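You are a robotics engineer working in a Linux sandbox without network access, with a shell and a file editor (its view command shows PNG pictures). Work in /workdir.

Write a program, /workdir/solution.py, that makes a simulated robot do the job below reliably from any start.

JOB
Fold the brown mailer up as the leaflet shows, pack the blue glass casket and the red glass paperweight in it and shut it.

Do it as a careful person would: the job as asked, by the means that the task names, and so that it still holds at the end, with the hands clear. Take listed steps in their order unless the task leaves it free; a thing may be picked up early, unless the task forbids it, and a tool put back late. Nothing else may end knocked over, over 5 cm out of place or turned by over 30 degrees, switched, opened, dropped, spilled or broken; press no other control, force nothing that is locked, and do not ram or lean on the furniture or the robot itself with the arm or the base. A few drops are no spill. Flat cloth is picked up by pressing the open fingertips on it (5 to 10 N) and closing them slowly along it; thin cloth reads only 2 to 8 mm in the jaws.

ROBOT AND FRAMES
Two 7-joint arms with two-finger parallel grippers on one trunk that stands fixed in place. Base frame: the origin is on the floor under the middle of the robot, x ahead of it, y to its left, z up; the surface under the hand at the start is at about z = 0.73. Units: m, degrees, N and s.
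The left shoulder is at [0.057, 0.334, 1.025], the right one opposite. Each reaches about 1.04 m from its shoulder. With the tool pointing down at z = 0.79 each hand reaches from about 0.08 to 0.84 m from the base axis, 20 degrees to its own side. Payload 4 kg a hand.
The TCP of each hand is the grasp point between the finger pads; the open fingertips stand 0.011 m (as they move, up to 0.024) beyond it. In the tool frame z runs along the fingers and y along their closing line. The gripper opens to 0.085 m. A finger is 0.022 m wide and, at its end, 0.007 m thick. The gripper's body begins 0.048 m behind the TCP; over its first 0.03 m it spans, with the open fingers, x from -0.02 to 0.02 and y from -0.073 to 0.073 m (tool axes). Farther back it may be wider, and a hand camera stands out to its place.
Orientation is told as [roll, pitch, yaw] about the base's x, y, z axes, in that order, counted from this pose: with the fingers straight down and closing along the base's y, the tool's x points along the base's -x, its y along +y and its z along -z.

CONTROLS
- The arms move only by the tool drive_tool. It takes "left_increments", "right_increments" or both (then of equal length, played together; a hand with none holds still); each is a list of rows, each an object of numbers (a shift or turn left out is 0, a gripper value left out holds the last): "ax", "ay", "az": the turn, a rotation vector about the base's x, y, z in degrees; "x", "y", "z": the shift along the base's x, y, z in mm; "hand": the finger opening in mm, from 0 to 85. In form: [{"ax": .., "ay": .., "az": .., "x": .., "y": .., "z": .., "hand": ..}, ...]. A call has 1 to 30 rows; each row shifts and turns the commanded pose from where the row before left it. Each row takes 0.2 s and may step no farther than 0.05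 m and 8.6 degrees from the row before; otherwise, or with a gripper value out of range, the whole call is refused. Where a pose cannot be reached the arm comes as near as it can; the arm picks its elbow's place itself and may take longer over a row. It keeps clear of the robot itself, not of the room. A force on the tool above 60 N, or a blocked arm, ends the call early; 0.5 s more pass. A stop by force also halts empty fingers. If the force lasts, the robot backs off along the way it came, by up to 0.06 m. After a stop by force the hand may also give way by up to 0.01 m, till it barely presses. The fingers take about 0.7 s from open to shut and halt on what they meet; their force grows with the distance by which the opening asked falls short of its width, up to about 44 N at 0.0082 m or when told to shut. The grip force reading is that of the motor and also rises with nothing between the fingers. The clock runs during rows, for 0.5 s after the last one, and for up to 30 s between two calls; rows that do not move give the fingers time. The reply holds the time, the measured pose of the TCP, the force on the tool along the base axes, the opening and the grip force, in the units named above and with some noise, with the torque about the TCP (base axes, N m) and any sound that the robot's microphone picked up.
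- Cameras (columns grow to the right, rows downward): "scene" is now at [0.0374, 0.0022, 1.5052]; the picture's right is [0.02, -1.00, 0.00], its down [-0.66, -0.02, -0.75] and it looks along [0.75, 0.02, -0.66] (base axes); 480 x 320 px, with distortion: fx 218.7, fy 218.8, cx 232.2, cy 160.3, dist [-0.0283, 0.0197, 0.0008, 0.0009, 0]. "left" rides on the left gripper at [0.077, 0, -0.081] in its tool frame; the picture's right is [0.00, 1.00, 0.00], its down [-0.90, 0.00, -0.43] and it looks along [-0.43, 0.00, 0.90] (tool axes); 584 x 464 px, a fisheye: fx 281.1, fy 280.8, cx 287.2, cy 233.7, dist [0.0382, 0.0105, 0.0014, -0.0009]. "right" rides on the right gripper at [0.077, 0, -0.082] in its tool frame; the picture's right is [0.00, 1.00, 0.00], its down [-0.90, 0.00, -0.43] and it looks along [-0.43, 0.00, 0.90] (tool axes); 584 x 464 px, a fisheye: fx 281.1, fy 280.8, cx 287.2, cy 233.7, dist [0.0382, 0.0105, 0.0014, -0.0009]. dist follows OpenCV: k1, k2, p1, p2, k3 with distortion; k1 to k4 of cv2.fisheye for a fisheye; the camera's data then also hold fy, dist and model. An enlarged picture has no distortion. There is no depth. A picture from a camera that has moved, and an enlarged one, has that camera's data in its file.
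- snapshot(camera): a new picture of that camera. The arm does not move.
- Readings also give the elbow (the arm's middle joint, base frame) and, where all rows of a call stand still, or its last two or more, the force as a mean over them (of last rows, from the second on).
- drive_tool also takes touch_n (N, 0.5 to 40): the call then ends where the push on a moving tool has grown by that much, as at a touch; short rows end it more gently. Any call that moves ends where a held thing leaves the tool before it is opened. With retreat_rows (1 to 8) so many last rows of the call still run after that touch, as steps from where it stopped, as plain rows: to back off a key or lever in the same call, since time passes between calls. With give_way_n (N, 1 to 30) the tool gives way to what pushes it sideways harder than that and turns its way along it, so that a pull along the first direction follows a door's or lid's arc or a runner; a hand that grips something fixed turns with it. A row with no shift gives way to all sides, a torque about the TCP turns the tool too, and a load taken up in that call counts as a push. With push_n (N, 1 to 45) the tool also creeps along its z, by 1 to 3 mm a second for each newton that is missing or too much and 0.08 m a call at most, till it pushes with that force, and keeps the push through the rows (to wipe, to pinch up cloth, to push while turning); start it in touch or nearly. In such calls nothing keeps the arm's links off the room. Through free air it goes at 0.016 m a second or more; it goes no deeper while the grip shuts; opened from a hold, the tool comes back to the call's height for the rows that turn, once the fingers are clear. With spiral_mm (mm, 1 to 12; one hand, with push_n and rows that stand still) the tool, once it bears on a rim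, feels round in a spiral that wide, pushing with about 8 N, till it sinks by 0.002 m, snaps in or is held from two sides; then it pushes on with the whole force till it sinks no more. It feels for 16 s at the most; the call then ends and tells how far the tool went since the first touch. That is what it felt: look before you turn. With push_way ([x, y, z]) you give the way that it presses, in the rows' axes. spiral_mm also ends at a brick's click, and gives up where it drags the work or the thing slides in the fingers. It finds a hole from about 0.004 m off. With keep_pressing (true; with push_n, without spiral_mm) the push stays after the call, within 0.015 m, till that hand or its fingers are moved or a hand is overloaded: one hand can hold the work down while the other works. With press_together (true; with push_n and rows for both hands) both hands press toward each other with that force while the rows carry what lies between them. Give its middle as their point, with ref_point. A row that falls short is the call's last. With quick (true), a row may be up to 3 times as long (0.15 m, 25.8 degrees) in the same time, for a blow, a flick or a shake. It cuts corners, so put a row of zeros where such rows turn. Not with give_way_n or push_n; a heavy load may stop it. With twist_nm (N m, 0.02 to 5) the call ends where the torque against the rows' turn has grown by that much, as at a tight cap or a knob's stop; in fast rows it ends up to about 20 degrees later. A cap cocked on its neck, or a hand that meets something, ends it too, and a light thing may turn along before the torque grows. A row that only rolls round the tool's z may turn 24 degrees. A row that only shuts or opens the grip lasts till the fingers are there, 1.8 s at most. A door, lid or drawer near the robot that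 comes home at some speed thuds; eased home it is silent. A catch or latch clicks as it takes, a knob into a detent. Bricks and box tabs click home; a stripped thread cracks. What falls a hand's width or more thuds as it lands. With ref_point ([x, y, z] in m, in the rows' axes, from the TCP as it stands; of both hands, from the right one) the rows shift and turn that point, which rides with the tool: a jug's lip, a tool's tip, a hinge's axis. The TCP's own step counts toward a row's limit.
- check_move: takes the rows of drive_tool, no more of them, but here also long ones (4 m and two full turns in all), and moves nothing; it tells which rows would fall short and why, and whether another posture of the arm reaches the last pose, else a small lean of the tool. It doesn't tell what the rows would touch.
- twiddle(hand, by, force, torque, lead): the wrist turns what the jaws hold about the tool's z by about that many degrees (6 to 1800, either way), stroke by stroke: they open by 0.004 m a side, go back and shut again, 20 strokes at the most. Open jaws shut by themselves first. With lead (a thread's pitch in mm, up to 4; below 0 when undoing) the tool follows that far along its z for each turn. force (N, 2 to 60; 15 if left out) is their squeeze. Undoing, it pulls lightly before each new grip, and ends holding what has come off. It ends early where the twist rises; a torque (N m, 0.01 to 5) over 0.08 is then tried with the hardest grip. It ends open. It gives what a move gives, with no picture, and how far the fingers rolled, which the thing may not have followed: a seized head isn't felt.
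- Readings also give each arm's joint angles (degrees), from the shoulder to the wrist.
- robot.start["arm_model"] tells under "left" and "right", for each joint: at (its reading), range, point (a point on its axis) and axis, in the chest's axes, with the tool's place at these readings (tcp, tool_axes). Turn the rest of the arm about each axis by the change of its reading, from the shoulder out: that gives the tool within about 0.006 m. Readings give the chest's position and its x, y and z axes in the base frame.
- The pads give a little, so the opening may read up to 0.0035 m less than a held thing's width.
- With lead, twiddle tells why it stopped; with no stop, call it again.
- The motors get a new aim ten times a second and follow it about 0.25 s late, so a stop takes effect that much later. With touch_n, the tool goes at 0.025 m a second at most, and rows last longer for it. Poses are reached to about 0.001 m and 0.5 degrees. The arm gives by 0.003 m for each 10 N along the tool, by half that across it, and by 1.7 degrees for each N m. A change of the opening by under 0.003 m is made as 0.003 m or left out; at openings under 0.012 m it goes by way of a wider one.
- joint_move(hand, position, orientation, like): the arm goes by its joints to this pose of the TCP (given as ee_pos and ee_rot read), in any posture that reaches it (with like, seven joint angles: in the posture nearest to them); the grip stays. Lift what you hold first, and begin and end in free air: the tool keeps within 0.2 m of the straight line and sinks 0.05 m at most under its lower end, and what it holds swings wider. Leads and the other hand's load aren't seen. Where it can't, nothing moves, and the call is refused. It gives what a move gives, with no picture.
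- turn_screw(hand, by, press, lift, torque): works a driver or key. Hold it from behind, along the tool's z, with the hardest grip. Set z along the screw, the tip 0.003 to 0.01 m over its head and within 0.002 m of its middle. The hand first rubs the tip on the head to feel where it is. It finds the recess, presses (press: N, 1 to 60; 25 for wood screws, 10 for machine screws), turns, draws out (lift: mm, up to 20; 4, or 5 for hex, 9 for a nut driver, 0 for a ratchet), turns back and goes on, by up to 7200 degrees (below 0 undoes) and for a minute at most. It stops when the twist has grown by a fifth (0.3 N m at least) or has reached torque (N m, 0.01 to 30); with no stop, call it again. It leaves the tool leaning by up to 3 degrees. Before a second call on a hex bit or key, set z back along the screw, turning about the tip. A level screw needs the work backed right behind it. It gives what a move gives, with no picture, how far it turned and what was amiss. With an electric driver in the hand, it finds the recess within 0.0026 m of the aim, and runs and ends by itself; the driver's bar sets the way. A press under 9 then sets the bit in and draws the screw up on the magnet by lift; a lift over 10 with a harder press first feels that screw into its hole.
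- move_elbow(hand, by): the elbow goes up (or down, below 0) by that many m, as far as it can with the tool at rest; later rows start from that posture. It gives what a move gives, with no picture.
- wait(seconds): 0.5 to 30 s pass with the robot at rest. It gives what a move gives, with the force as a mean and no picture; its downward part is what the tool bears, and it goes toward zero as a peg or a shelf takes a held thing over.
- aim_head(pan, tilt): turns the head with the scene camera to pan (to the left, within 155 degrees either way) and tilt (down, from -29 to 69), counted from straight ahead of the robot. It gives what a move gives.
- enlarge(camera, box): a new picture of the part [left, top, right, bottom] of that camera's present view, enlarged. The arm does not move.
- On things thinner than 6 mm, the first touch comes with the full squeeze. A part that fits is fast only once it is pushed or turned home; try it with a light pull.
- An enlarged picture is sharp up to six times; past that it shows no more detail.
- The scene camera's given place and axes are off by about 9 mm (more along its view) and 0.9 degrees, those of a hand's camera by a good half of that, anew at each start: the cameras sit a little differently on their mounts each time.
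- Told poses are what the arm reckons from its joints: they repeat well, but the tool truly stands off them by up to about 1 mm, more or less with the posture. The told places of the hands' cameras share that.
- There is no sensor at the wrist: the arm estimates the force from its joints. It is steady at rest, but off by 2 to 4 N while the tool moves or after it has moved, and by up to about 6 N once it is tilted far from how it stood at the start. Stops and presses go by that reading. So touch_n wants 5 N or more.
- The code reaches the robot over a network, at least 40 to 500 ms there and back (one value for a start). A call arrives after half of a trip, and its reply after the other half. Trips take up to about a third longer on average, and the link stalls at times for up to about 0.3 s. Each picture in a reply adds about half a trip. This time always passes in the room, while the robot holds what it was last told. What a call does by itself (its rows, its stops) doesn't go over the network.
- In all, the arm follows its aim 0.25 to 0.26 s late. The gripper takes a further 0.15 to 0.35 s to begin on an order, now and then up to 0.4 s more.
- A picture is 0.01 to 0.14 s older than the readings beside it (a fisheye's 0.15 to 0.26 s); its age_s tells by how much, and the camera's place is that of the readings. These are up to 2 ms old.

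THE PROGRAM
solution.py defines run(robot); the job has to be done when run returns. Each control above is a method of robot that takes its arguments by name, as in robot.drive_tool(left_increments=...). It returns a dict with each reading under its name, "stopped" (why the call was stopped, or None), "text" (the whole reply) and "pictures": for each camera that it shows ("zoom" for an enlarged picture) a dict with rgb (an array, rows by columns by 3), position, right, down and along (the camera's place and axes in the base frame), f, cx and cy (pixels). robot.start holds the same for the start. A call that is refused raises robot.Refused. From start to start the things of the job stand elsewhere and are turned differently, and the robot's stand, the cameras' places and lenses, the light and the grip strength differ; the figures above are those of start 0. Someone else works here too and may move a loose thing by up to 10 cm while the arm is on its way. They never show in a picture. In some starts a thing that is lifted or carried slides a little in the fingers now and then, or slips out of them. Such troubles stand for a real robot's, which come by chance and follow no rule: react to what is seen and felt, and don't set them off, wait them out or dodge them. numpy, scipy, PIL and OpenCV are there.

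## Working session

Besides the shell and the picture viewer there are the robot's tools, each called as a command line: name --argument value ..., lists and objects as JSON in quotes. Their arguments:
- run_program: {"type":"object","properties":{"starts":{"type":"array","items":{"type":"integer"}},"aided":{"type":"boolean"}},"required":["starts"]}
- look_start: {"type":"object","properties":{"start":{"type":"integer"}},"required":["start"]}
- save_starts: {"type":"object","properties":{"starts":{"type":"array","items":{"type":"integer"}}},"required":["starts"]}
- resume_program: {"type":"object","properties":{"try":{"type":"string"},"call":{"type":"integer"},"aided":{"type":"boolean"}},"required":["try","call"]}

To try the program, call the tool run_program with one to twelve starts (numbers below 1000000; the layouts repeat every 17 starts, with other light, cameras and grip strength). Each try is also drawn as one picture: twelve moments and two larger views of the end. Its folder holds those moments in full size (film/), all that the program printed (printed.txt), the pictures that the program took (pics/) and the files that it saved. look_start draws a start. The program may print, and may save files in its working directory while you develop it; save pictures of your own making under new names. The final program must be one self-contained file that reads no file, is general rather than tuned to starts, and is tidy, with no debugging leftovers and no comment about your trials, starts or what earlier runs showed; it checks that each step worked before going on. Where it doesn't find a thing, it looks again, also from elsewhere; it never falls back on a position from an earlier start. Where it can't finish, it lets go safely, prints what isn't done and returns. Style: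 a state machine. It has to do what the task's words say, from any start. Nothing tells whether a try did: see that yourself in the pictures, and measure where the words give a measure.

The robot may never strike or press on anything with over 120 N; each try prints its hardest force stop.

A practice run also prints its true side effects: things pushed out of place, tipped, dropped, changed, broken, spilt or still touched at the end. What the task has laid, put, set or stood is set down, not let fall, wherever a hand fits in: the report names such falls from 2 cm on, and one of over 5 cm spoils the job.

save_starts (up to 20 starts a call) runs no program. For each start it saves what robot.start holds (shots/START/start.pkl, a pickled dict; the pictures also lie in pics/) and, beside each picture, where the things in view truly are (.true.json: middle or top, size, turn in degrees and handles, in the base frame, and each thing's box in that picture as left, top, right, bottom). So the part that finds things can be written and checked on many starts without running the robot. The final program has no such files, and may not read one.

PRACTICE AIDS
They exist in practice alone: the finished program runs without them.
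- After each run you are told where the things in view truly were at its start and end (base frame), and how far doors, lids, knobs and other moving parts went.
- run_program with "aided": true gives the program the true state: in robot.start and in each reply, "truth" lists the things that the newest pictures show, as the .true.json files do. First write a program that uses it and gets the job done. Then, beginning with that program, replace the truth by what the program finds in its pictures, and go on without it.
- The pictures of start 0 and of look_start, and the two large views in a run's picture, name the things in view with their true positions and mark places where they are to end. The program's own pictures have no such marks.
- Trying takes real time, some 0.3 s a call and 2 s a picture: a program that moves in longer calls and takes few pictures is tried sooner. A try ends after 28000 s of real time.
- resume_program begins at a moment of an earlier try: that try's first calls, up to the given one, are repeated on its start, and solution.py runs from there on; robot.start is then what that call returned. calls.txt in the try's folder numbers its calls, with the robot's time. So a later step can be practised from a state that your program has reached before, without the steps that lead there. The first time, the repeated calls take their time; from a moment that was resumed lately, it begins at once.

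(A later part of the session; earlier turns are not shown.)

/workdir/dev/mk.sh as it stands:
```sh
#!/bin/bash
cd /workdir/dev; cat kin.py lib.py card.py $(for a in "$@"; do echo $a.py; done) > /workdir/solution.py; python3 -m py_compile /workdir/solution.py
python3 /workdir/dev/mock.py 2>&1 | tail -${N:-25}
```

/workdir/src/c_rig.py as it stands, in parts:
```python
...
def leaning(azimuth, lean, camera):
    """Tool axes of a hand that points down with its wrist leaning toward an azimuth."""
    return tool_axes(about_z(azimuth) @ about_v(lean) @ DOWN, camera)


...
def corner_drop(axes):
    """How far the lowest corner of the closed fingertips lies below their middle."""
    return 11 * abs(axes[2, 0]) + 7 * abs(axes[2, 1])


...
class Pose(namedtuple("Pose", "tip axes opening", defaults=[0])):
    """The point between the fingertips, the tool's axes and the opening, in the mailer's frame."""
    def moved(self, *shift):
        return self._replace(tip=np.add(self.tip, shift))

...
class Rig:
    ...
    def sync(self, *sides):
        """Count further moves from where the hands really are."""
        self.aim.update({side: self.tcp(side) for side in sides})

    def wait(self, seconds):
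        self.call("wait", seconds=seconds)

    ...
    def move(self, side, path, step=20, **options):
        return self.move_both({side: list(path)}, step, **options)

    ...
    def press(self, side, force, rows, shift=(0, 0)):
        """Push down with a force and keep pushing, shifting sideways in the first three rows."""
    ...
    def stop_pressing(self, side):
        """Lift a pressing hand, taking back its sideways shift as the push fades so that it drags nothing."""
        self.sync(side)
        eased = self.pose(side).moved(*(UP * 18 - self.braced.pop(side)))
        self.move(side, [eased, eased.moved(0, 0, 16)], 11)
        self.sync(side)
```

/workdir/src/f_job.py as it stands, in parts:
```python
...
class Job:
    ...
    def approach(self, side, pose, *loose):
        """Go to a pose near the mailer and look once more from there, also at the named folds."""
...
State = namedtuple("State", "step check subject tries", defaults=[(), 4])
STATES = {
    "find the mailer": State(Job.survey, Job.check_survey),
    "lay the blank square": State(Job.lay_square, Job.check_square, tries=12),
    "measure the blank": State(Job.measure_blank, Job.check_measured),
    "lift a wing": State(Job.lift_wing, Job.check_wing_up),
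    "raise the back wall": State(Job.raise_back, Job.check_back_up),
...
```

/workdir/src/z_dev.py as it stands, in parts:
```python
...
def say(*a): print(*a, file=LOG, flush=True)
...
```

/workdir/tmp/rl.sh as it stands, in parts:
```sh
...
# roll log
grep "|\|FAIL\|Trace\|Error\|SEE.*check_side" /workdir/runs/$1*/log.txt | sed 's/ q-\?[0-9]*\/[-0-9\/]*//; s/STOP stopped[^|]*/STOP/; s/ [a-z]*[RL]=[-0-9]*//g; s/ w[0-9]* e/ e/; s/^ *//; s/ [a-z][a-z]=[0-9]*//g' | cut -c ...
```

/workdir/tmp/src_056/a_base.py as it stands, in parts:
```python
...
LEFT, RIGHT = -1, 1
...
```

```bash
cd /workdir; python3 tmp/sum.py 057 | cut -c1-170; for s in 18 25; do awk '/STATE lift a wing/{n++} n==1' runs/057_start$s/log.txt | cut -c1-200 | head -8; done
```

```text
057_start17 | last shut the lid call 684 try 1 | err p90 [1.7 1.9 1. ] max [2.9 2.3 1.4] qmin 0.76 | The mailer is folded, packed and s
   c29 lay the blank square check_square ('the blank does not yet lie square')
   c528 pack the paperweight pack ('the red glass paperweight has moved')
   c528 pack the paperweight check_packed ('the red glass paperweight is not in its place')
   c552 pack the paperweight pack ('stopped in row 23 (right hand): the held thing left the tool; the commanded pose is now the measured one')
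   c552 pack the paperweight check_packed ('the red glass paperweight is not in its place')
057_start18 | last lift a wing call 128 try 4 | err p90 [1.7 1.6 1.2] max [2.3 1.6 1.3] qmin 0.82 | Not done: lift a wing, raise the b
   c68 lift a wing lift_wing ('stopped in row 6 (right hand): the arm was blocked (hand on something outside); the commanded pose is now the measured one')
   c68 lift a wing check_wing_up ("the lid's wing stayed down")
   c88 lift a wing lift_wing ('stopped in row 6 (right hand): the arm was blocked (hand on something outside); the commanded pose is now the measured one')
   c88 lift a wing check_wing_up ("the lid's wing stayed down")
   c108 lift a wing lift_wing ('stopped in row 6 (right hand): the arm was blocked (hand on something outside); the commanded pose is now the measured one')
   c108 lift a wing check_wing_up ("the lid's wing stayed down")
   c128 lift a wing lift_wing ('stopped in row 6 (right hand): the arm was blocked (hand on something outside); the commanded pose is now the measured one')
   c128 lift a wing check_wing_up ("the lid's wing stayed down")
057_start20 | last shut the lid call 614 try 1 | err p90 [1.8 2.  0.7] max [4.4 2.5 0.9] qmin 0.76 | The mailer is folded, packed and s
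057_start25 | last lift a wing call 126 try 4 | err p90 [1.  1.3 1.1] max [1.  1.4 1.1] qmin 0.86 | Not done: lift a wing, raise the b
   c69 lift a wing lift_wing ('stopped in row 6 (right hand): the arm was blocked (hand on something outside); the commanded pose is now the measured one')
   c69 lift a wing check_wing_up ("the lid's wing stayed down")
   c88 lift a wing lift_wing ('stopped in row 6 (right hand): the arm was blocked (hand on something outside); the commanded pose is now the measured one')
   c88 lift a wing check_wing_up ("the lid's wing stayed down")
   c107 lift a wing lift_wing ('stopped in row 6 (right hand): the arm was blocked (hand on something outside); the commanded pose is now the measured one')
   c107 lift a wing check_wing_up ("the lid's wing stayed down")
   c126 lift a wing lift_wing ('stopped in row 6 (right hand): the arm was blocked (hand on something outside); the commanded pose is now the measured one')
   c126 lift a wing check_wing_up ("the lid's wing stayed down")
057_start28 | last roll the right side in call 495 tr | err p90 [0.7 2.4 0.9] max [1.5 2.7 0.9] qmin 0.6 | Not done: roll the right side in, 
   c340 roll the right side in check_side_home ('the side wall sprang open')
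   c387 roll the right side in check_side_home ('the side wall sprang open')
   c441 roll the right side in check_side_home ('the side wall sprang open')
   c495 roll the right side in check_side_home ('the side wall sprang open')
057_start32 | last shut the lid call 616 try 1 | err p90 [1.3 1.  0.5] max [1.7 1.5 0.7] qmin 0.79 | The mailer is folded, packed and s
STATE lift a wing call 68 try 1
  hold:1089 140 r[27 188 137] F[2 -1 -1] w0 e3 q6/-9/33/-69 
SEE 4 hold:1089 at [537.7 210.2 -87.2] moved [ 0.2  0.3 -0. ] err [ 1.7  0.2 -1.2] n=267 q=0.84 
  hold:1090 144 r[25 189 11] F[1 -2 1] w0 e1 q5/-10/21/-68 
  hold:1093 146 r[20 193 4] F[8 -9 24] w0 e10 q4/-11/18/-67 
  hold:1094 148 r[20 193 6] F[3 -2 0] w0 e1 q4/-11/15/-67 STOP stopped in row 6 (right hand): the arm was blocked (hand on something outside); the comman stops so far: 1
FAIL lift a wing lift_wing Setback('stopped in row 6 (right hand): the arm was blocked (hand on something outside); the commanded pose is now the measured one')
PRINT lift a wing: stopped in row 6 (right hand): the arm was blocked (hand on something outside); the commanded pose is now the measured one
STATE lift a wing call 69 try 1
  hold:1089 146 r[26 188 135] F[3 0 -2] w0 e1 q4/-6/42/-70 
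SEE 4 hold:1089 at [488.7 210.7 -83.7] moved [ 1.  -0.  -0.1] err [ 0.7 -1.3  0.3] n=293 q=0.90 
  hold:1090 149 r[25 188 10] F[2 0 0] w0 e1 q4/-7/28/-68 
  hold:1093 151 r[21 193 3] F[7 -10 25] w0 e9 q3/-7/25/-67 
  hold:1094 154 r[21 193 5] F[2 -1 0] w0 e1 q3/-8/22/-67 STOP stopped in row 6 (right hand): the arm was blocked (hand on something outside); the comman stops so far: 1
FAIL lift a wing lift_wing Setback('stopped in row 6 (right hand): the arm was blocked (hand on something outside); the commanded pose is now the measured one')
PRINT lift a wing: stopped in row 6 (right hand): the arm was blocked (hand on something outside); the commanded pose is now the measured one
```

```bash
cd /workdir && awk '/STATE roll the right/{n++} n>=1' runs/057_start28/log.txt | grep "|\|FAIL\|SEE\|STATE" | sed 's/STOP stopped[^|]*/STOP/; s/ [a-z]*[RL]=[-0-9]*//g; s/ w[0-9]* e/ e/; s/^ *//; s/ [a-z][a-z]=[0-9]*//g' | cut -c1-135 | head -60
```

```text
STATE roll the right side in call 340 try 1
roll_in:1456 761 r[184 2 113] F[-1 -2 1] e0 q-28/-11/-8/-22 | 51.9 46.1 27.9 tab u89.2 z117.1 g0 w64.4
SEE 37 roll_in:1456 at [442.3 209.  -85.7] moved [ 0.2 -0.3  0.1] err [ 0.3 -2.  -0.7] n=361 q=0.77/82
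roll_in:1457 771 r[65 2 63] F[1 0 3] e1 q-7/-2/-9/-46 | 84.0 58.5 35.2 tab u21.6 z76.0 g0 w64.8
roll_in:1461 774 r[70 1 41] F[1 -1 4] e1 q12/-6/8/-47 | 88.4 77.1 56.5 tab u32.8 z25.3 g1 w40.3
roll_in:1461 776 r[76 1 34] F[-2 -2 2] e1 q21/-4/20/-50 | 88.8 77.5 81.6 tab u57.4 z7.6 g1 w23.9
roll_in:1461 778 r[82 1 41] F[-1 -3 0] e2 q25/-2/28/-52 | 89.3 74.9 96.7 tab u71.9 z3.7 g2 w14.4 STOP
roll_in:1461 779 r[82 1 41] F[-2 -3 -2] e2 q24/-2/28/-52 | 89.3 74.9 96.8 tab u72.0 z3.7 g2 w14.0
drop_tabs:1479 781 r[84 1 43] F[-3 -2 -4] e3 q25/-2/29/-52 | 89.9 69.4 110.6 tab u82.0 z3.4 g6 w9.2
drop_tabs:1484 783 r[84 3 38] F[1 -5 11] e6 q25/-2/28/-52 | 89.9 72.2 107.9 tab u82.0 z3.1 g6 w9.5
drop_tabs:1484 784 r[84 3 33] F[1 -4 12] e7 q25/-2/27/-52 | 89.8 74.1 106.0 tab u82.0 z2.9 g6 w9.5
drop_tabs:1484 786 r[84 4 24] F[2 -1 12] e7 q25/-2/26/-52 | 89.7 77.8 102.5 tab u82.1 z2.4 g7 w9.5
drop_tabs:1479 789 r[88 0 38] F[-2 -1 -12] e8 q25/-2/29/-52 | 90.1 65.8 114.0 tab u81.9 z3.7 g9 w9.5
drop_tabs:1484 791 r[88 0 37] F[6 -8 9] e6 q25/-2/29/-52 | 90.3 65.7 114.2 tab u82.1 z3.7 g9 w9.2
drop_tabs:1484 792 r[88 2 34] F[6 -7 13] e9 q25/-2/28/-52 | 90.4 70.2 109.8 tab u82.0 z3.2 g9 w9.5
drop_tabs:1484 794 r[88 4 27] F[5 -5 14] e9 q25/-2/27/-52 | 90.3 74.6 105.6 tab u82.1 z2.7 g9 w9.5
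drop_tabs:1479 797 r[88 2 42] F[4 -4 -9] e3 q25/-2/29/-52 | 90.2 64.1 115.7 tab u82.0 z3.9 g7 w9.2
drop_tabs:1484 799 r[88 4 40] F[9 -7 10] e9 q25/-2/29/-52 | 90.4 68.1 111.8 tab u82.0 z3.5 g7 w9.2
drop_tabs:1484 800 r[88 5 35] F[9 -5 12] e10 q25/-2/28/-53 | 90.4 70.6 109.4 tab u82.0 z3.2 g7 w9.2
drop_tabs:1484 802 r[88 6 27] F[8 -3 12] e10 q25/-2/27/-53 | 90.4 72.3 107.8 tab u82.0 z3.0 g8 w9.2
roll_in:1467 805 r[87 2 33] F[-1 -1 2] e1 q25/-2/28/-52 | 89.6 69.4 105.4 tab u75.8 z3.7 g0 w14.4
roll_in:1468 808 r[88 -25 98] F[0 -1 1] e1 q27/0/35/-53 | 52.3 45.7 67.8 tab u62.5 z78.7 g0 w26.5
seat_tabs:1491 809 r[84 4 102] F[-1 -2 1] e1 q29/0/44/-54 | 52.3 45.7 67.8 tab u62.5 z78.7 g17 w0.0
seat_tabs:1493 810 r[83 4 84] F[0 -1 2] e0 q28/0/42/-54 | 52.3 45.7 67.8 tab u62.5 z78.7 g17 w0.0
seat_tabs:1495 813 r[76 4 76] F[2 -3 4] e20 q28/0/41/-55 | 58.1 40.0 76.0 tab u55.2 z72.9 g18 w0.0 STOP
seat_tabs:1496 815 r[83 4 102] F[1 -2 -1] e0 q29/0/44/-54 | 52.2 40.6 68.4 tab u64.8 z84.0 g18 w0.0
seat_tabs:1493 816 r[83 4 83] F[1 0 2] e1 q28/0/43/-54 | 51.4 43.6 68.4 tab u64.5 z80.9 g18 w0.0
seat_tabs:1495 819 r[71 4 75] F[-4 -6 31] e25 q27/0/40/-55 | 61.3 37.1 79.2 tab u51.5 z70.6 g14 w0.0
seat_tabs:1496 821 r[84 4 102] F[0 -1 0] e1 q28/0/45/-54 | 51.2 40.3 68.4 tab u66.4 z84.7 g18 w0.0
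roll_in:1471 823 r[173 14 192] F[1 -1 2] e1 q30/4/48/-47 | 51.2 40.3 68.4 tab u66.4 z84.7 g18 w0.0
SEE 38 check_side_home:1503 at [439.2 204.5 -87.1] moved [-3.1 -4.4 -1.4] err [ 0.2 -2.5 -0.1] n=488 q=0.63/68/51/40
FAIL roll the right side in check_side_home Setback('the side wall sprang open')
STATE roll the right side in call 387 try 2
SEE 39 hold:1089 at [439.1 205.  -87.2] moved [-0.   0.4 -0.1] err [ 0.1 -2.  -0.2] n=410 q=0.76/68/40
roll_in:1456 871 r[161 2 101] F[2 -2 0] e1 q-33/-37/-14/1 | 51.1 40.3 68.3 tab u66.6 z84.9 g0 w64.1
SEE 40 roll_in:1456 at [439.1 204.2 -87.2] moved [-0.  -0.8 -0. ] err [ 0.1 -1.8 -0.2] n=305 q=0.69/68/40
roll_in:1457 881 r[66 2 57] F[2 -2 2] e0 q-8/-6/-12/-43 | 82.6 41.4 68.0 tab u26.3 z60.2 g1 w64.4
roll_in:1461 884 r[71 2 40] F[2 -1 2] e1 q15/-12/8/-44 | 86.8 54.4 82.4 tab u37.3 z26.4 g2 w40.3
roll_in:1461 886 r[77 3 34] F[1 -1 3] e1 q26/-13/20/-45 | 88.8 63.2 95.9 tab u58.0 z9.2 g1 w24.5
roll_in:1461 888 r[82 3 42] F[-1 -1 -1] e1 q30/-10/28/-47 | 89.6 63.0 108.6 tab u72.3 z4.9 g1 w14.8
drop_tabs:1479 890 r[84 2 45] F[-4 -2 1] e2 q31/-10/29/-47 | 90.1 64.6 115.2 tab u82.0 z3.9 g6 w9.2
drop_tabs:1484 892 r[84 3 38] F[0 -2 12] e7 q31/-10/28/-47 | 89.9 69.6 110.4 tab u82.0 z3.3 g6 w9.5
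drop_tabs:1484 893 r[84 4 32] F[0 -2 12] e7 q30/-10/27/-48 | 89.9 71.3 108.8 tab u82.1 z3.2 g7 w9.5
drop_tabs:1484 895 r[84 4 24] F[0 -2 12] e7 q30/-10/26/-48 | 89.8 73.0 107.2 tab u82.1 z3.0 g7 w9.5
drop_tabs:1479 898 r[89 1 37] F[-3 0 -13] e9 q31/-10/30/-48 | 90.2 62.7 116.9 tab u81.9 z4.1 g10 w9.2
drop_tabs:1484 900 r[88 4 35] F[7 -5 6] e5 q30/-10/28/-47 | 90.3 61.7 118.0 tab u82.0 z4.1 g8 w9.5
drop_tabs:1484 902 r[88 4 35] F[8 -7 14] e10 q31/-10/28/-48 | 90.4 65.7 114.2 tab u82.1 z3.7 g9 w9.5
drop_tabs:1484 904 r[88 6 28] F[9 -4 15] e11 q31/-10/27/-48 | 90.4 70.5 109.6 tab u82.1 z3.2 g9 w9.5
drop_tabs:1479 906 r[87 3 43] F[3 0 0] e3 q31/-10/29/-48 | 90.3 61.9 117.8 tab u82.0 z4.1 g7 w9.2
drop_tabs:1484 908 r[87 4 39] F[7 -3 12] e7 q31/-10/28/-48 | 90.4 68.2 111.7 tab u81.9 z3.4 g7 w9.2
drop_tabs:1484 910 r[87 5 33] F[7 -2 13] e8 q31/-10/28/-48 | 90.4 69.7 110.3 tab u82.0 z3.3 g7 w9.5
drop_tabs:1484 912 r[87 5 25] F[8 -2 12] e8 q31/-10/27/-48 | 90.4 70.9 109.1 tab u82.0 z3.1 g7 w9.5
roll_in:1467 914 r[86 2 34] F[0 -1 1] e1 q30/-10/28/-48 | 89.6 66.4 107.7 tab u75.1 z4.1 g1 w14.0
roll_in:1468 917 r[87 -23 98] F[2 -1 1] e1 q34/-7/35/-50 | 52.3 44.7 68.9 tab u62.6 z78.6 g0 w25.9
seat_tabs:1491 919 r[83 4 102] F[0 -2 0] e1 q35/-6/44/-51 | 52.3 44.7 68.9 tab u62.6 z78.6 g18 w0.0
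seat_tabs:1493 920 r[83 5 83] F[0 -2 2] e2 q34/-7/42/-51 | 52.3 44.7 68.9 tab u62.6 z78.6 g18 w0.0
seat_tabs:1495 923 r[74 5 76] F[-2 -5 25] e20 q34/-7/41/-51 | 59.4 38.1 78.0 tab u53.8 z72.0 g14 w0.0
seat_tabs:1496 924 r[83 4 103] F[0 -2 0] e1 q35/-6/45/-51 | 52.2 39.3 70.5 tab u64.7 z83.1 g19 w0.0
seat_tabs:1493 926 r[83 3 84] F[1 -2 2] e1 q34/-6/43/-51 | 52.1 41.0 70.5 tab u64.0 z81.2 g18 w0.0
seat_tabs:1495 929 r[71 4 75] F[-4 -7 31] e25 q34/-7/40/-52 | 61.4 36.1 80.4 tab u51.5 z70.4 g14 w0.0
```

```bash
cd /workdir && grep -h "crease_top:14\(31\|39\|40\|38\)\|crease_top.*t[LR]=[789]" runs/05[67]*/log.txt | grep "t[LR]=" | grep -v "t[LR]=[1-5][0-9]\b" | sed 's/.*\([lr]\)\[.*F\[\([^]]*\)\].* e\([0-9]*\) .*\(t[LR]=[0-9]*\).*/\1 \2 e\3 \4;/' | sort | tr '\n' ' '; cat src/mk.sh; cat > src/x_hold.py <<'E'
def x_test(self):
    rig = self.rig
    self.approach(RIGHT, Pose(np.array([25, 188, 130.]), leaning(-40, 28, [.6, .8, 0])))
    for az, lean, force, brace in ((-40, 28, 22, (4, 0)), (-40, 28, 18, (4, 0)), (-40, 24, 26, (4, 0)), (-40, 28, 26, (8, -8)), (-20, 28, 26, (4, 0)), (-40, 28, 24, (4, -3))):
        axes = leaning(az, lean, [.6, .8, 0]); spot = Pose(np.r_[25, 188, corner_drop(axes)], axes, 0)
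        say('TRY', az, lean, force, brace)
        rig.sync(RIGHT); rig.move(RIGHT, [spot.moved(0, 0, 30), spot.moved(0, 0, 6)], 45)
        try:
            rig.press(RIGHT, force, 8); rig.press(RIGHT, force, 6, (rig.force(RIGHT)[:2] - brace) / 1.3)
            rig.wait(1); say(rig.force(RIGHT))
        except Setback as e:
            say(rig.reading['text'][:700].replace('\n', ' | '))
        rig.stop_pressing(RIGHT)
    raise _Stop
STATES['lift a wing'] = State(x_test, x_test)
E
RESUME=/workdir/runs/057_start18/state_068.pkl EXTRA=x_hold.py src/mk.sh
```

```text
  crease_top:1433 683 tR=86   crease_top:1433 719 tR=91   crease_top:1433 861 feR=99 tR=87   crease_top:1439 723 beR=90 feR=96 tR=89   crease_top:1439 803 beR=99 tR=87 SEE 42 crease_top:1427 at [464.7 211.  -88.4] moved [ 0.3  0.1 -0. ] err [-0.3  0.  -0.4] n=172 q=0.83 iL=23/30 tL=8/1 SEE 42 crease_top:1433 at [483.5 214.4 -88.3] moved [0.1 0.3 0. ] err [ 0.5  0.4 -0.3] n=200 q=0.95 iL=23/30 tL=8/1 SEE 42 crease_top:1433 at [484.5 273.2 -85.2] moved [-0.1  0.2  0.1] err [-1.5  1.2  0.8] n=204 q=0.94 tL=8/1 SEE 45 crease_top:1427 at [476.5 272.8 -90.7] moved [ 0.2 -0.2 -0.1] err [-1.5 -0.2 -0.7] n=217 q=0.99 iL=23/30 tL=9/1 SEE 54 crease_top:1427 at [454.  219.6 -88. ] moved [-0.1  0.4 -0. ] err [-1.  -0.4  0. ] n=206 q=0.94 iL=23/30 tL=9/1 l -1 -8 32 e12 tL=99; l -1 -9 29 e13 tL=98; l 0 -6 28 e13 tL=98; l 0 -6 32 e13 tL=98; l 0 -7 29 e12 tL=98; l 0 -7 29 e13 tL=98; l 0 -7 31 e12 tL=98; l 1 -5 30 e12 tL=98; l 1 -7 30 e12 tL=98; r -1 -4 22 e19 tR=84; r 0 -4 25 e18 tR=82; r 1 -6 25 e19 tR=83; r 1 -8 21 e18 tR=89; r 2 -3 20 e17 tR=86; r 2 -4 25 e19 tR=85; r 2 -5 23 e19 tR=83; r 2 -7 27 e19 tR=85; r 2 -8 27 e19 tR=80; r 2 -9 27 e20 tR=84; r 3 -6 25 e18 tR=85; r 3 -6 25 e18 tR=87; #!/bin/bash
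# mk.sh [final] ; env RESUME=state pkl, FIRST=state name, STOP=state name, HALT=1 (stop at first setback), EXTRA=file
cd /workdir/src; cat [a-f]_*.py > /workdir/solution.py
if [ "$1" != final ]; then
echo -e "\nSTOP_AT='$STOP'; RESUME='$RESUME'; FIRST='$FIRST'; HALT='$HALT'" >> /workdir/solution.py; cat z_dev.py $EXTRA >> /workdir/solution.py
fi
python3 -m py_compile /workdir/solution.py && echo built
built
```

resume_program --try "057_start18" --call 68 --aided true

```text
start 18: the program ran to its end; ended at 188 s after 32 calls; force stops 0; side effects: none; picture: runs/058_start18/film.png
truly, at the start (base frame, m): brown mailer middle [0.595, 0.282, 0.731], turned -95.0 degrees; blue glass casket middle [0.717, -0.137, 0.752], turned 73.0 degrees; brown mailer inside top [0.599, 0.281, 0.733], turned -95.0 degrees; red glass paperweight middle [0.813, -0.178, 0.75], turned -29.0 degrees; brown mailer front wall middle [0.505, 0.29, 0.731], turned to 0.0 degrees (shut 90.0, open 0.0); brown mailer left front ear middle [0.517, 0.4, 0.731], turned to -0.0 degrees (shut 90.0, open 0.0); brown mailer right front ear middle [0.496, 0.18, 0.731], turned to -0.0 degrees (shut 90.0, open 0.0); brown mailer left outer wall middle [0.607, 0.404, 0.731], turned to -0.0 degrees (shut 90.0, open 0.0); brown mailer back wall middle [0.685, 0.273, 0.731], turned to -0.0 degrees (shut 90.0, open 0.0); brown mailer right outer wall middle [0.584, 0.16, 0.731], turned to -0.0 degrees (shut 90.0, open 0.0); brown mailer left wall top middle [0.61, 0.441, 0.731], turned to 0.0 degrees (shut 90.0, open 0.0); brown mailer left back ear middle [0.694, 0.383, 0.731], turned to 0.0 degrees (shut 90.0, open 0.0); brown mailer right wall top middle [0.58, 0.123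, 0.731], turned to 0.0 degrees (shut 90.0, open 0.0); brown mailer right back ear middle [0.673, 0.164, 0.731], turned to 0.0 degrees (shut 90.0, open 0.0); brown mailer left inner wall middle [0.614, 0.477, 0.731], turned to 0.0 degrees (shut 90.0, open 0.0); brown mailer right inner wall middle [0.577, 0.086, 0.731], turned to 0.0 degrees (shut 90.0, open 0.0)
truly, at the end (base frame, m): brown mailer middle [0.55, 0.222, 0.732], turned -87.0 degrees; blue glass casket middle [0.717, -0.137, 0.752], turned 73.0 degrees; brown mailer inside top [0.554, 0.222, 0.733], turned -87.0 degrees; red glass paperweight middle [0.813, -0.178, 0.75], turned -29.0 degrees; brown mailer lid middle [0.729, 0.232, 0.732], turned to -0.0 degrees (shut 90.0, open 0.0); brown mailer right lid wing middle [0.735, 0.13, 0.732], turned to 0.3 degrees (shut 90.0, open 0.0); brown mailer back wall middle [0.641, 0.227, 0.732], turned to 0.0 degrees (shut 90.0, open 0.0); brown mailer right back ear middle [0.646, 0.117, 0.732], turned to 0.1 degrees (shut 90.0, open 0.0); brown mailer tuck flap middle [0.814, 0.237, 0.732], turned to 0.1 degrees (shut 90.0, open 0.0); brown mailer left lid wing middle [0.723, 0.334, 0.732], turned to 0.1 degrees (shut 90.0, open 0.0); brown mailer left back ear middle [0.633, 0.337, 0.732], turned to 0.0 degrees (shut 90.0, open 0.0); brown mailer right outer wall middle [0.558, 0.099, 0.732], turned to -0.0 degrees (shut 90.0, open 0.0); brown mailer right wall top middle [0.56, 0.062, 0.732], turned to 0.4 degrees (shut 90.0, open 0.0); brown mailer right inner wall middle [0.562, 0.025, 0.732], turned to -0.0 degrees (shut 90.0, open 0.0); brown mailer left outer wall middle [0.543, 0.344, 0.732], turned to 0.0 degrees (shut 90.0, open 0.0); brown mailer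 front wall middle [0.46, 0.216, 0.731], turned to -0.1 degrees (shut 90.0, open 0.0)
truly, parts that move: brown mailer front wall turns from 90 (shut) to 0 (open) degrees: 0 at the start, -0.1 to 0 on the way, -0.1 at the end; brown mailer left front ear turns from 90 (shut) to 0 (open) degrees: -0 at the start, -0 to 0.4 on the way, 0.4 at the end; brown mailer right front ear turns from 90 (shut) to 0 (open) degrees: -0 at the start, -0 to -0 on the way, 0 at the end; brown mailer left outer wall turns from 90 (shut) to 0 (open) degrees: -0 at the start, -0 to 0.1 on the way, 0 at the end; brown mailer back wall turns from 90 (shut) to 0 (open) degrees: -0 at the start, -0 to -0 on the way, 0 at the end; brown mailer right outer wall turns from 90 (shut) to 0 (open) degrees: -0 at the start, -0.1 to -0 on the way, -0 at the end; brown mailer left wall top turns from 90 (shut) to 0 (open) degrees: 0 at the start, 0 to 0 on the way, -0 at the end; brown mailer left back ear turns from 90 (shut) to 0 (open) degrees: 0 at the start, 0 to 0 on the way, 0 at the end
```

```bash
cd /workdir && grep -v "^  x_test:.*F\[-\?[0-2] -\?[0-2] -\?[0-2]\].*e[01] " runs/058_start18/log.txt | sed 's/stops so far.*//' | cut -c1-330 | tail -32; awk '/STATE crease the right/,/STATE roll/' runs/057_start28/log.txt | grep crease_top | cut -c1-120
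```

```text
[ 1.7  0.9 21. ]
  x_test:1854 149 r[24 188 11] F[1 -1 0] w0 e28 q1/-14/43/-61 | 0.0 0.5 0.0 tab u231.5 z2.2 g27 w0.0
TRY -40 28 18 (4, 0)
  x_test:1848 150 r[24 190 14] F[1 -1 1] w0 e5 q1/-14/43/-61 | 0.0 0.5 0.0 tab u231.5 z2.2 g28 w0.0
  x_test:1850 152 r[23 192 3] F[5 -7 17] w0 e8 q1/-14/41/-60 | 0.0 0.5 0.0 tab u231.5 z2.2 g28 w0.0
  x_test:1850 154 r[23 192 3] F[2 1 17] w0 e0 q1/-14/38/-60 | 0.0 0.5 0.0 tab u231.5 z2.2 g28 w0.0
  x_test:1851 156 
[ 2.3  0.7 17.2]
  x_test:1854 157 r[26 188 12] F[1 -2 -2] w0 e26 q1/-14/43/-61 | 0.0 0.5 0.0 tab u231.5 z2.2 g28 w0.0
TRY -40 24 26 (4, 0)
  x_test:1848 158 r[24 190 13] F[2 -1 0] w0 e4 q4/-13/54/-65 | 0.0 0.5 0.0 tab u231.5 z2.2 g27 w0.0
  x_test:1850 161 r[21 193 2] F[7 -8 25] w0 e9 q3/-13/51/-64 | 0.0 0.5 0.0 tab u231.5 z2.2 g28 w0.0
time_s: 163.0 | left_ee_pos: [0.4003, 0.5398, 1.0002] | left_ee_rot: [0.1, -0.1, 179.9] | left_ft_force: [0.5, -0.6, -0.5] | left_mean force: [-0.13, 0.35, -0.95] | left_torque: [-0.19, -0.09, -0.13] | left_gripper_width: 0.0 | left_gripper_force: 24.8 | left_joint angles: [-49.5, 17.0, -23.1, 96.8, 7.1, 67.9, 24.7] | left_elbow
  x_test:1854 164 r[19 200 35] F[1 -1 -2] w0 e3 q3/-13/53/-64 | 0.0 0.4 0.0 tab u231.5 z2.0 g27 w0.0 
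TRY -40 28 26 (8, -8)
  x_test:1850 168 r[22 193 3] F[6 -9 24] w0 e9 q1/-14/40/-60 | 0.0 0.4 0.0 tab u231.5 z2.0 g27 w0.0 
  x_test:1850 170 r[21 194 3] F[8 -9 25] w0 e1 q1/-14/40/-60 | 0.0 0.4 0.0 tab u231.5 z2.0 g26 w0.0 
  x_test:1851 171 
[ 8.1 -8.4 25.2]
  x_test:1854 173 r[26 188 7] F[1 -1 0] w0 e30 q1/-14/42/-61 | -0.0 0.4 0.0 tab u231.5 z2.0 g27 w0.0 
TRY -20 28 26 (4, 0)
  x_test:1850 176 r[20 194 3] F[5 -8 24] w0 e10 q-3/-18/56/-55 | 0.0 0.4 -0.0 tab u231.5 z2.0 g28 w0.0 
time_s: 178.6 | left_ee_pos: [0.4003, 0.5401, 0.9998] | left_ee_rot: [0.1, -0.1, 179.9] | left_ft_force: [0.4, -0.2, -0.2] | left_mean force: [0.78, -0.52, -0.57] | left_torque: [-0.24, -0.07, -0.09] | left_gripper_width: 0.0 | left_gripper_force: 25.2 | left_joint angles: [-49.5, 16.9, -23.1, 96.8, 7.0, 67.9, 24.7] | left_elbow
  x_test:1854 180 r[20 201 36] F[2 -1 -1] w0 e3 q-3/-17/58/-56 | 0.0 0.4 -0.0 tab u231.5 z2.0 g28 w0.0 
TRY -40 28 24 (4, -3)
  x_test:1848 181 r[25 188 11] F[1 -1 0] w0 e2 q1/-14/43/-61 | 0.0 0.4 -0.0 tab u231.5 z2.0 g28 w0.0 
  x_test:1850 184 r[22 192 2] F[7 -8 22] w0 e9 q1/-14/40/-60 | 0.0 0.4 -0.0 tab u231.5 z2.0 g27 w0.0 
  x_test:1850 185 r[22 192 3] F[4 -3 23] w0 e0 q0/-14/39/-60 | 0.0 0.4 -0.0 tab u231.5 z2.0 g28 w0.0 
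  x_test:1851 187 
[ 4.  -3.4 23.2]
  x_test:1854 188 r[25 188 9] F[2 0 0] w0 e29 q1/-14/42/-61 | -0.0 0.4 -0.0 tab u231.5 z2.0 g27 w0.0 
PRINT stopped
  crease_top:1433 726 r[162 -2 74] F[2 -2 1] w0 e0 q-61/-19/4/-60 
  crease_top:1433 731 ELBOW r[162 -2 74] F[2 -1 1] w0 e0 q-12/-93/49/-3 
SEE 35 crease_top:1433 at [441.9 209.4 -85.9] moved [-0.1 -0.2 -0. ] err [-0.1 -2.6 -0.9] n=370 q=0.83 iR=23/29
  crease_top:1434 738 r[90 0 76] F[4 -1 1] w0 e1 q-14/-101/39/-7 ba=82 beR=89 feR=89 oR=89
  crease_top:1437 744 r[82 1 71] F[2 -8 27] w0 e19 q41/-26/61/-122 beR=103 fr=85 feR=115 iR=20 oR=92 tR=80
  crease_top:1439 748 
  crease_top:1441 751 r[121 0 147] F[0 -2 0] w0 e1 q42/-23/64/-118 beR=82 feR=84 iR=28 oR=52 tR=46
```

```bash
cd /workdir && awk '/STATE pack the paperweight/{n++} /STATE fold the tuck/{exit} n>=1' runs/057_start17/log.txt | grep -v "^PRINT\|ELBOW\|JM\|check_packed:.* l\[" | sed 's/ q[-0-9\/]* / /' | cut -c1-150 | head -70; python3 tmp/moved.py 057; cat tmp/moved.py
```

```text
STATE pack the paperweight call 528 try 1
  pick_up:1527 1059 r[301 -45 124] F[-1 1 0] w60 e1 
THING 56 red  1.17 [ 566.3 -106.6  761. ] err [-2.7  1.4  0. ] 2 tilt 0
  pick_up:1527 1064 r[312 -7 124] F[-1 0 0] w60 e1 
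THING 57 red  1.15 [ 566.3 -105.6  761. ] err [-2.7  2.4  0. ] 2 tilt 0
THING 57 red  1.17 [ 566.3 -106.6  761. ] err [-2.7  1.4  0. ] 2 tilt 0
THING 57 red  1.15 [ 566.3 -105.6  761. ] err [-2.7  2.4  0. ] 2 tilt 0
THING 57 red  1.18 [ 566.9 -106.   757.3] err [-2.1  2.  -3.7] 2 tilt 0
THING 57 red  1.14 [ 566.9 -106.   757.3] err [-2.1  2.  -3.7] 2 tilt 0
  pick_up:1541 1068 r[290 55 76] F[-1 0 0] w85 e1 
THING 58 red  1.30 [593.9 -90.  757.3] err [-1.1  2.  -3.7] 0 tilt 0
FAIL pack the paperweight pack Setback('the red glass paperweight has moved')
  withdraw:1180 1070 l[-297 -75 260] F[0 0 -1] w0 e1 
  withdraw:1180 1074 r[287 65 156] F[0 0 0] w85 e1 
  withdraw:1180 1075 r[286 65 260] F[-1 1 -1] w85 e1 
SEE 59 check_packed:1596 at [473.8 173.8 -82.5] moved [-0.1 -0.   0. ] err [-1.2  1.8  0.5] n=359 q=0.88 
THING 60 red  0.00 [418.3  75.6 754. ] err [-176.7  167.6   -7. ] 56 tilt 0
FAIL pack the paperweight check_packed Setback('the red glass paperweight is not in its place')
  withdraw:1180 1089 l[-299 -71 260] F[1 -1 1] w0 e0 
STATE pack the paperweight call 552 try 2
  pick_up:1527 1093 r[289 -2 132] F[1 0 1] w85 e1 
THING 61 red  1.33 [592.7 -91.1 761. ] err [-2.3  0.9  0. ] 0 tilt 0
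  pick_up:1527 1098 r[302 19 132] F[0 0 1] w85 e1 
THING 62 red  1.14 [591.7 -90.1 761. ] err [-3.3  1.9  0. ] 0 tilt 0
THING 62 red  1.33 [592.7 -91.1 761. ] err [-2.3  0.9  0. ] 0 tilt 0
THING 62 red  1.14 [591.7 -90.1 761. ] err [-3.3  1.9  0. ] 0 tilt 0
THING 62 red  1.32 [593.8 -90.6 756.4] err [-1.2  1.4 -4.6] 0 tilt 0
THING 62 red  1.13 [592.8 -90.6 756.4] err [-2.2  1.4 -4.6] 0 tilt 0
  pick_up:1541 1102 r[278 84 74] F[-1 0 1] w85 e1 
THING 63 red  1.01 [595.4 -89.6 755.8] err [ 0.4  2.4 -5.2] 0 tilt 0
  pick_up:1545 1105 r[276 85 50] F[0 0 0] w85 e1 
  pick_up:1546 1107 r[277 84 17] F[-1 1 1] w85 e1 
  pick_up:1548 1109 r[277 85 17] F[0 0 -2] w53 e1 
  pack:1584 1110 r[277 85 61] F[0 -1 -1] w53 e1 
  pack:1585 1115 r[206 -14 69] F[-1 1 0] w41 e35 STOP stopped in row 23 (right hand): the held thing left the tool; the commanded pose is now th
FAIL pack the paperweight pack Setback('stopped in row 23 (right hand): the held thing left the tool; the commanded pose is now the measured one')
  withdraw:1180 1117 r[190 -20 146] F[0 1 0] w0 e1 
  withdraw:1180 1119 r[190 -21 259] F[0 -1 -1] w0 e1 
SEE 64 check_packed:1596 at [473.7 173.8 -82.5] moved [-0.   0.1 -0. ] err [-1.3  1.8  0.5] n=348 q=0.87 
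THING 65 red  0.00 [438.3 172.6 754. ] err [-10.7 181.6   3. ] 4 tilt 0
FAIL pack the paperweight check_packed Setback('the red glass paperweight is not in its place')
  withdraw:1180 1134 l[-300 -70 261] F[1 0 1] w0 e1 
STATE pack the paperweight call 578 try 3
  pick_up:1527 1140 r[209 -138 118] F[0 -1 0] w0 e1 
THING 66 red  0.96 [445.2  -9.8 761. ] err [-3.8 -0.8 10. ] 0 tilt 0
  pick_up:1527 1144 r[214 -101 118] F[0 0 1] w0 e1 
THING 67 red  0.89 [444.2  -5.8 761. ] err [-4.8  3.2 10. ] 0 tilt 0
THING 67 red  0.96 [445.2  -9.8 761. ] err [-3.8 -0.8 10. ] 0 tilt 0
THING 67 red  0.89 [444.2  -5.8 761. ] err [-4.8  3.2 10. ] 0 tilt 0
THING 67 red  1.17 [447.2  -7.1 743.2] err [-1.8  1.9 -7.8] 0 tilt 0
THING 67 red  1.19 [447.2  -8.1 743.2] err [-1.8  0.9 -7.8] 0 tilt 0
  pick_up:1541 1149 r[176 -50 66] F[0 0 0] w69 e1 
THING 68 red  1.33 [449.6  -7.8 747.4] err [ 0.6  1.2 -3.6] 0 tilt 0
  pick_up:1545 1151 r[176 -51 41] F[-1 0 2] w69 e1 
  pick_up:1546 1153 r[176 -50 9] F[-2 0 1] w69 e1 
  pick_up:1548 1155 r[177 -50 9] F[0 0 -1] w53 e1 
  pack:1584 1157 r[177 -50 54] F[0 0 -2] w53 e1 
  pack:1585 1163 r[186 -40 72] F[0 0 0] w53 e1 
SEE 69 pack:1586 at [473.8 173.3 -82.2] moved [ 0.  -0.5  0.3] err [-1.2  1.3  0.8] n=169 q=0.82 
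  pack:1589 1169 r[24 0 109] F[0 0 0] w53 e0 
  set_down:1559 1173 r[31 5 21] F[1 0 5] w53 e3 
  set_down:1564 1175 r[32 5 16] F[-1 1 0] w59 e3 
  set_down:1565 1176 r[9 -10 112] F[1 0 0] w59 e4 
  pack:1592 1179 r[229 -70 146] F[-1 1 0] w59 e4 
SEE 70 check_packed:1596 at [473.7 173.8 -82.5] moved [-0.   0.5 -0.3] err [-1.3  1.8  0.5] n=325 q=0.86 
THING 71 red  1.36 [480.2 146.6 754. ] err [-1.8  3.6  0. ] 2 tilt 0
start17  [058 thing red  [26. 16.]]
start18 
start20 
start25 
start28 
start32 
import pickle,glob,sys,numpy as np
for d in sorted(glob.glob('/workdir/runs/%s_*'%sys.argv[1])):
    last={}; o=''
    for f in sorted(glob.glob(d+'/v*.pkl')):
        S=pickle.load(open(f,'rb'))
        for n in('blue glass casket','red glass paperweight','order board','brown mailer'):
            t=S['truth'].get(n)
            if not t: continue
            p=np.array(t['centre'][:2])*1000
            if n in last and np.linalg.norm(p-last[n])>12 and not S['tag'].startswith(('check_square','check_near','check_packed','pack:')): o+=' [%s %s %s %s]'%(f[-7:-4],S['tag'],n[:4],(p-last[n]).round())
            last[n]=p
    print(d.split('_')[-1],o)
```

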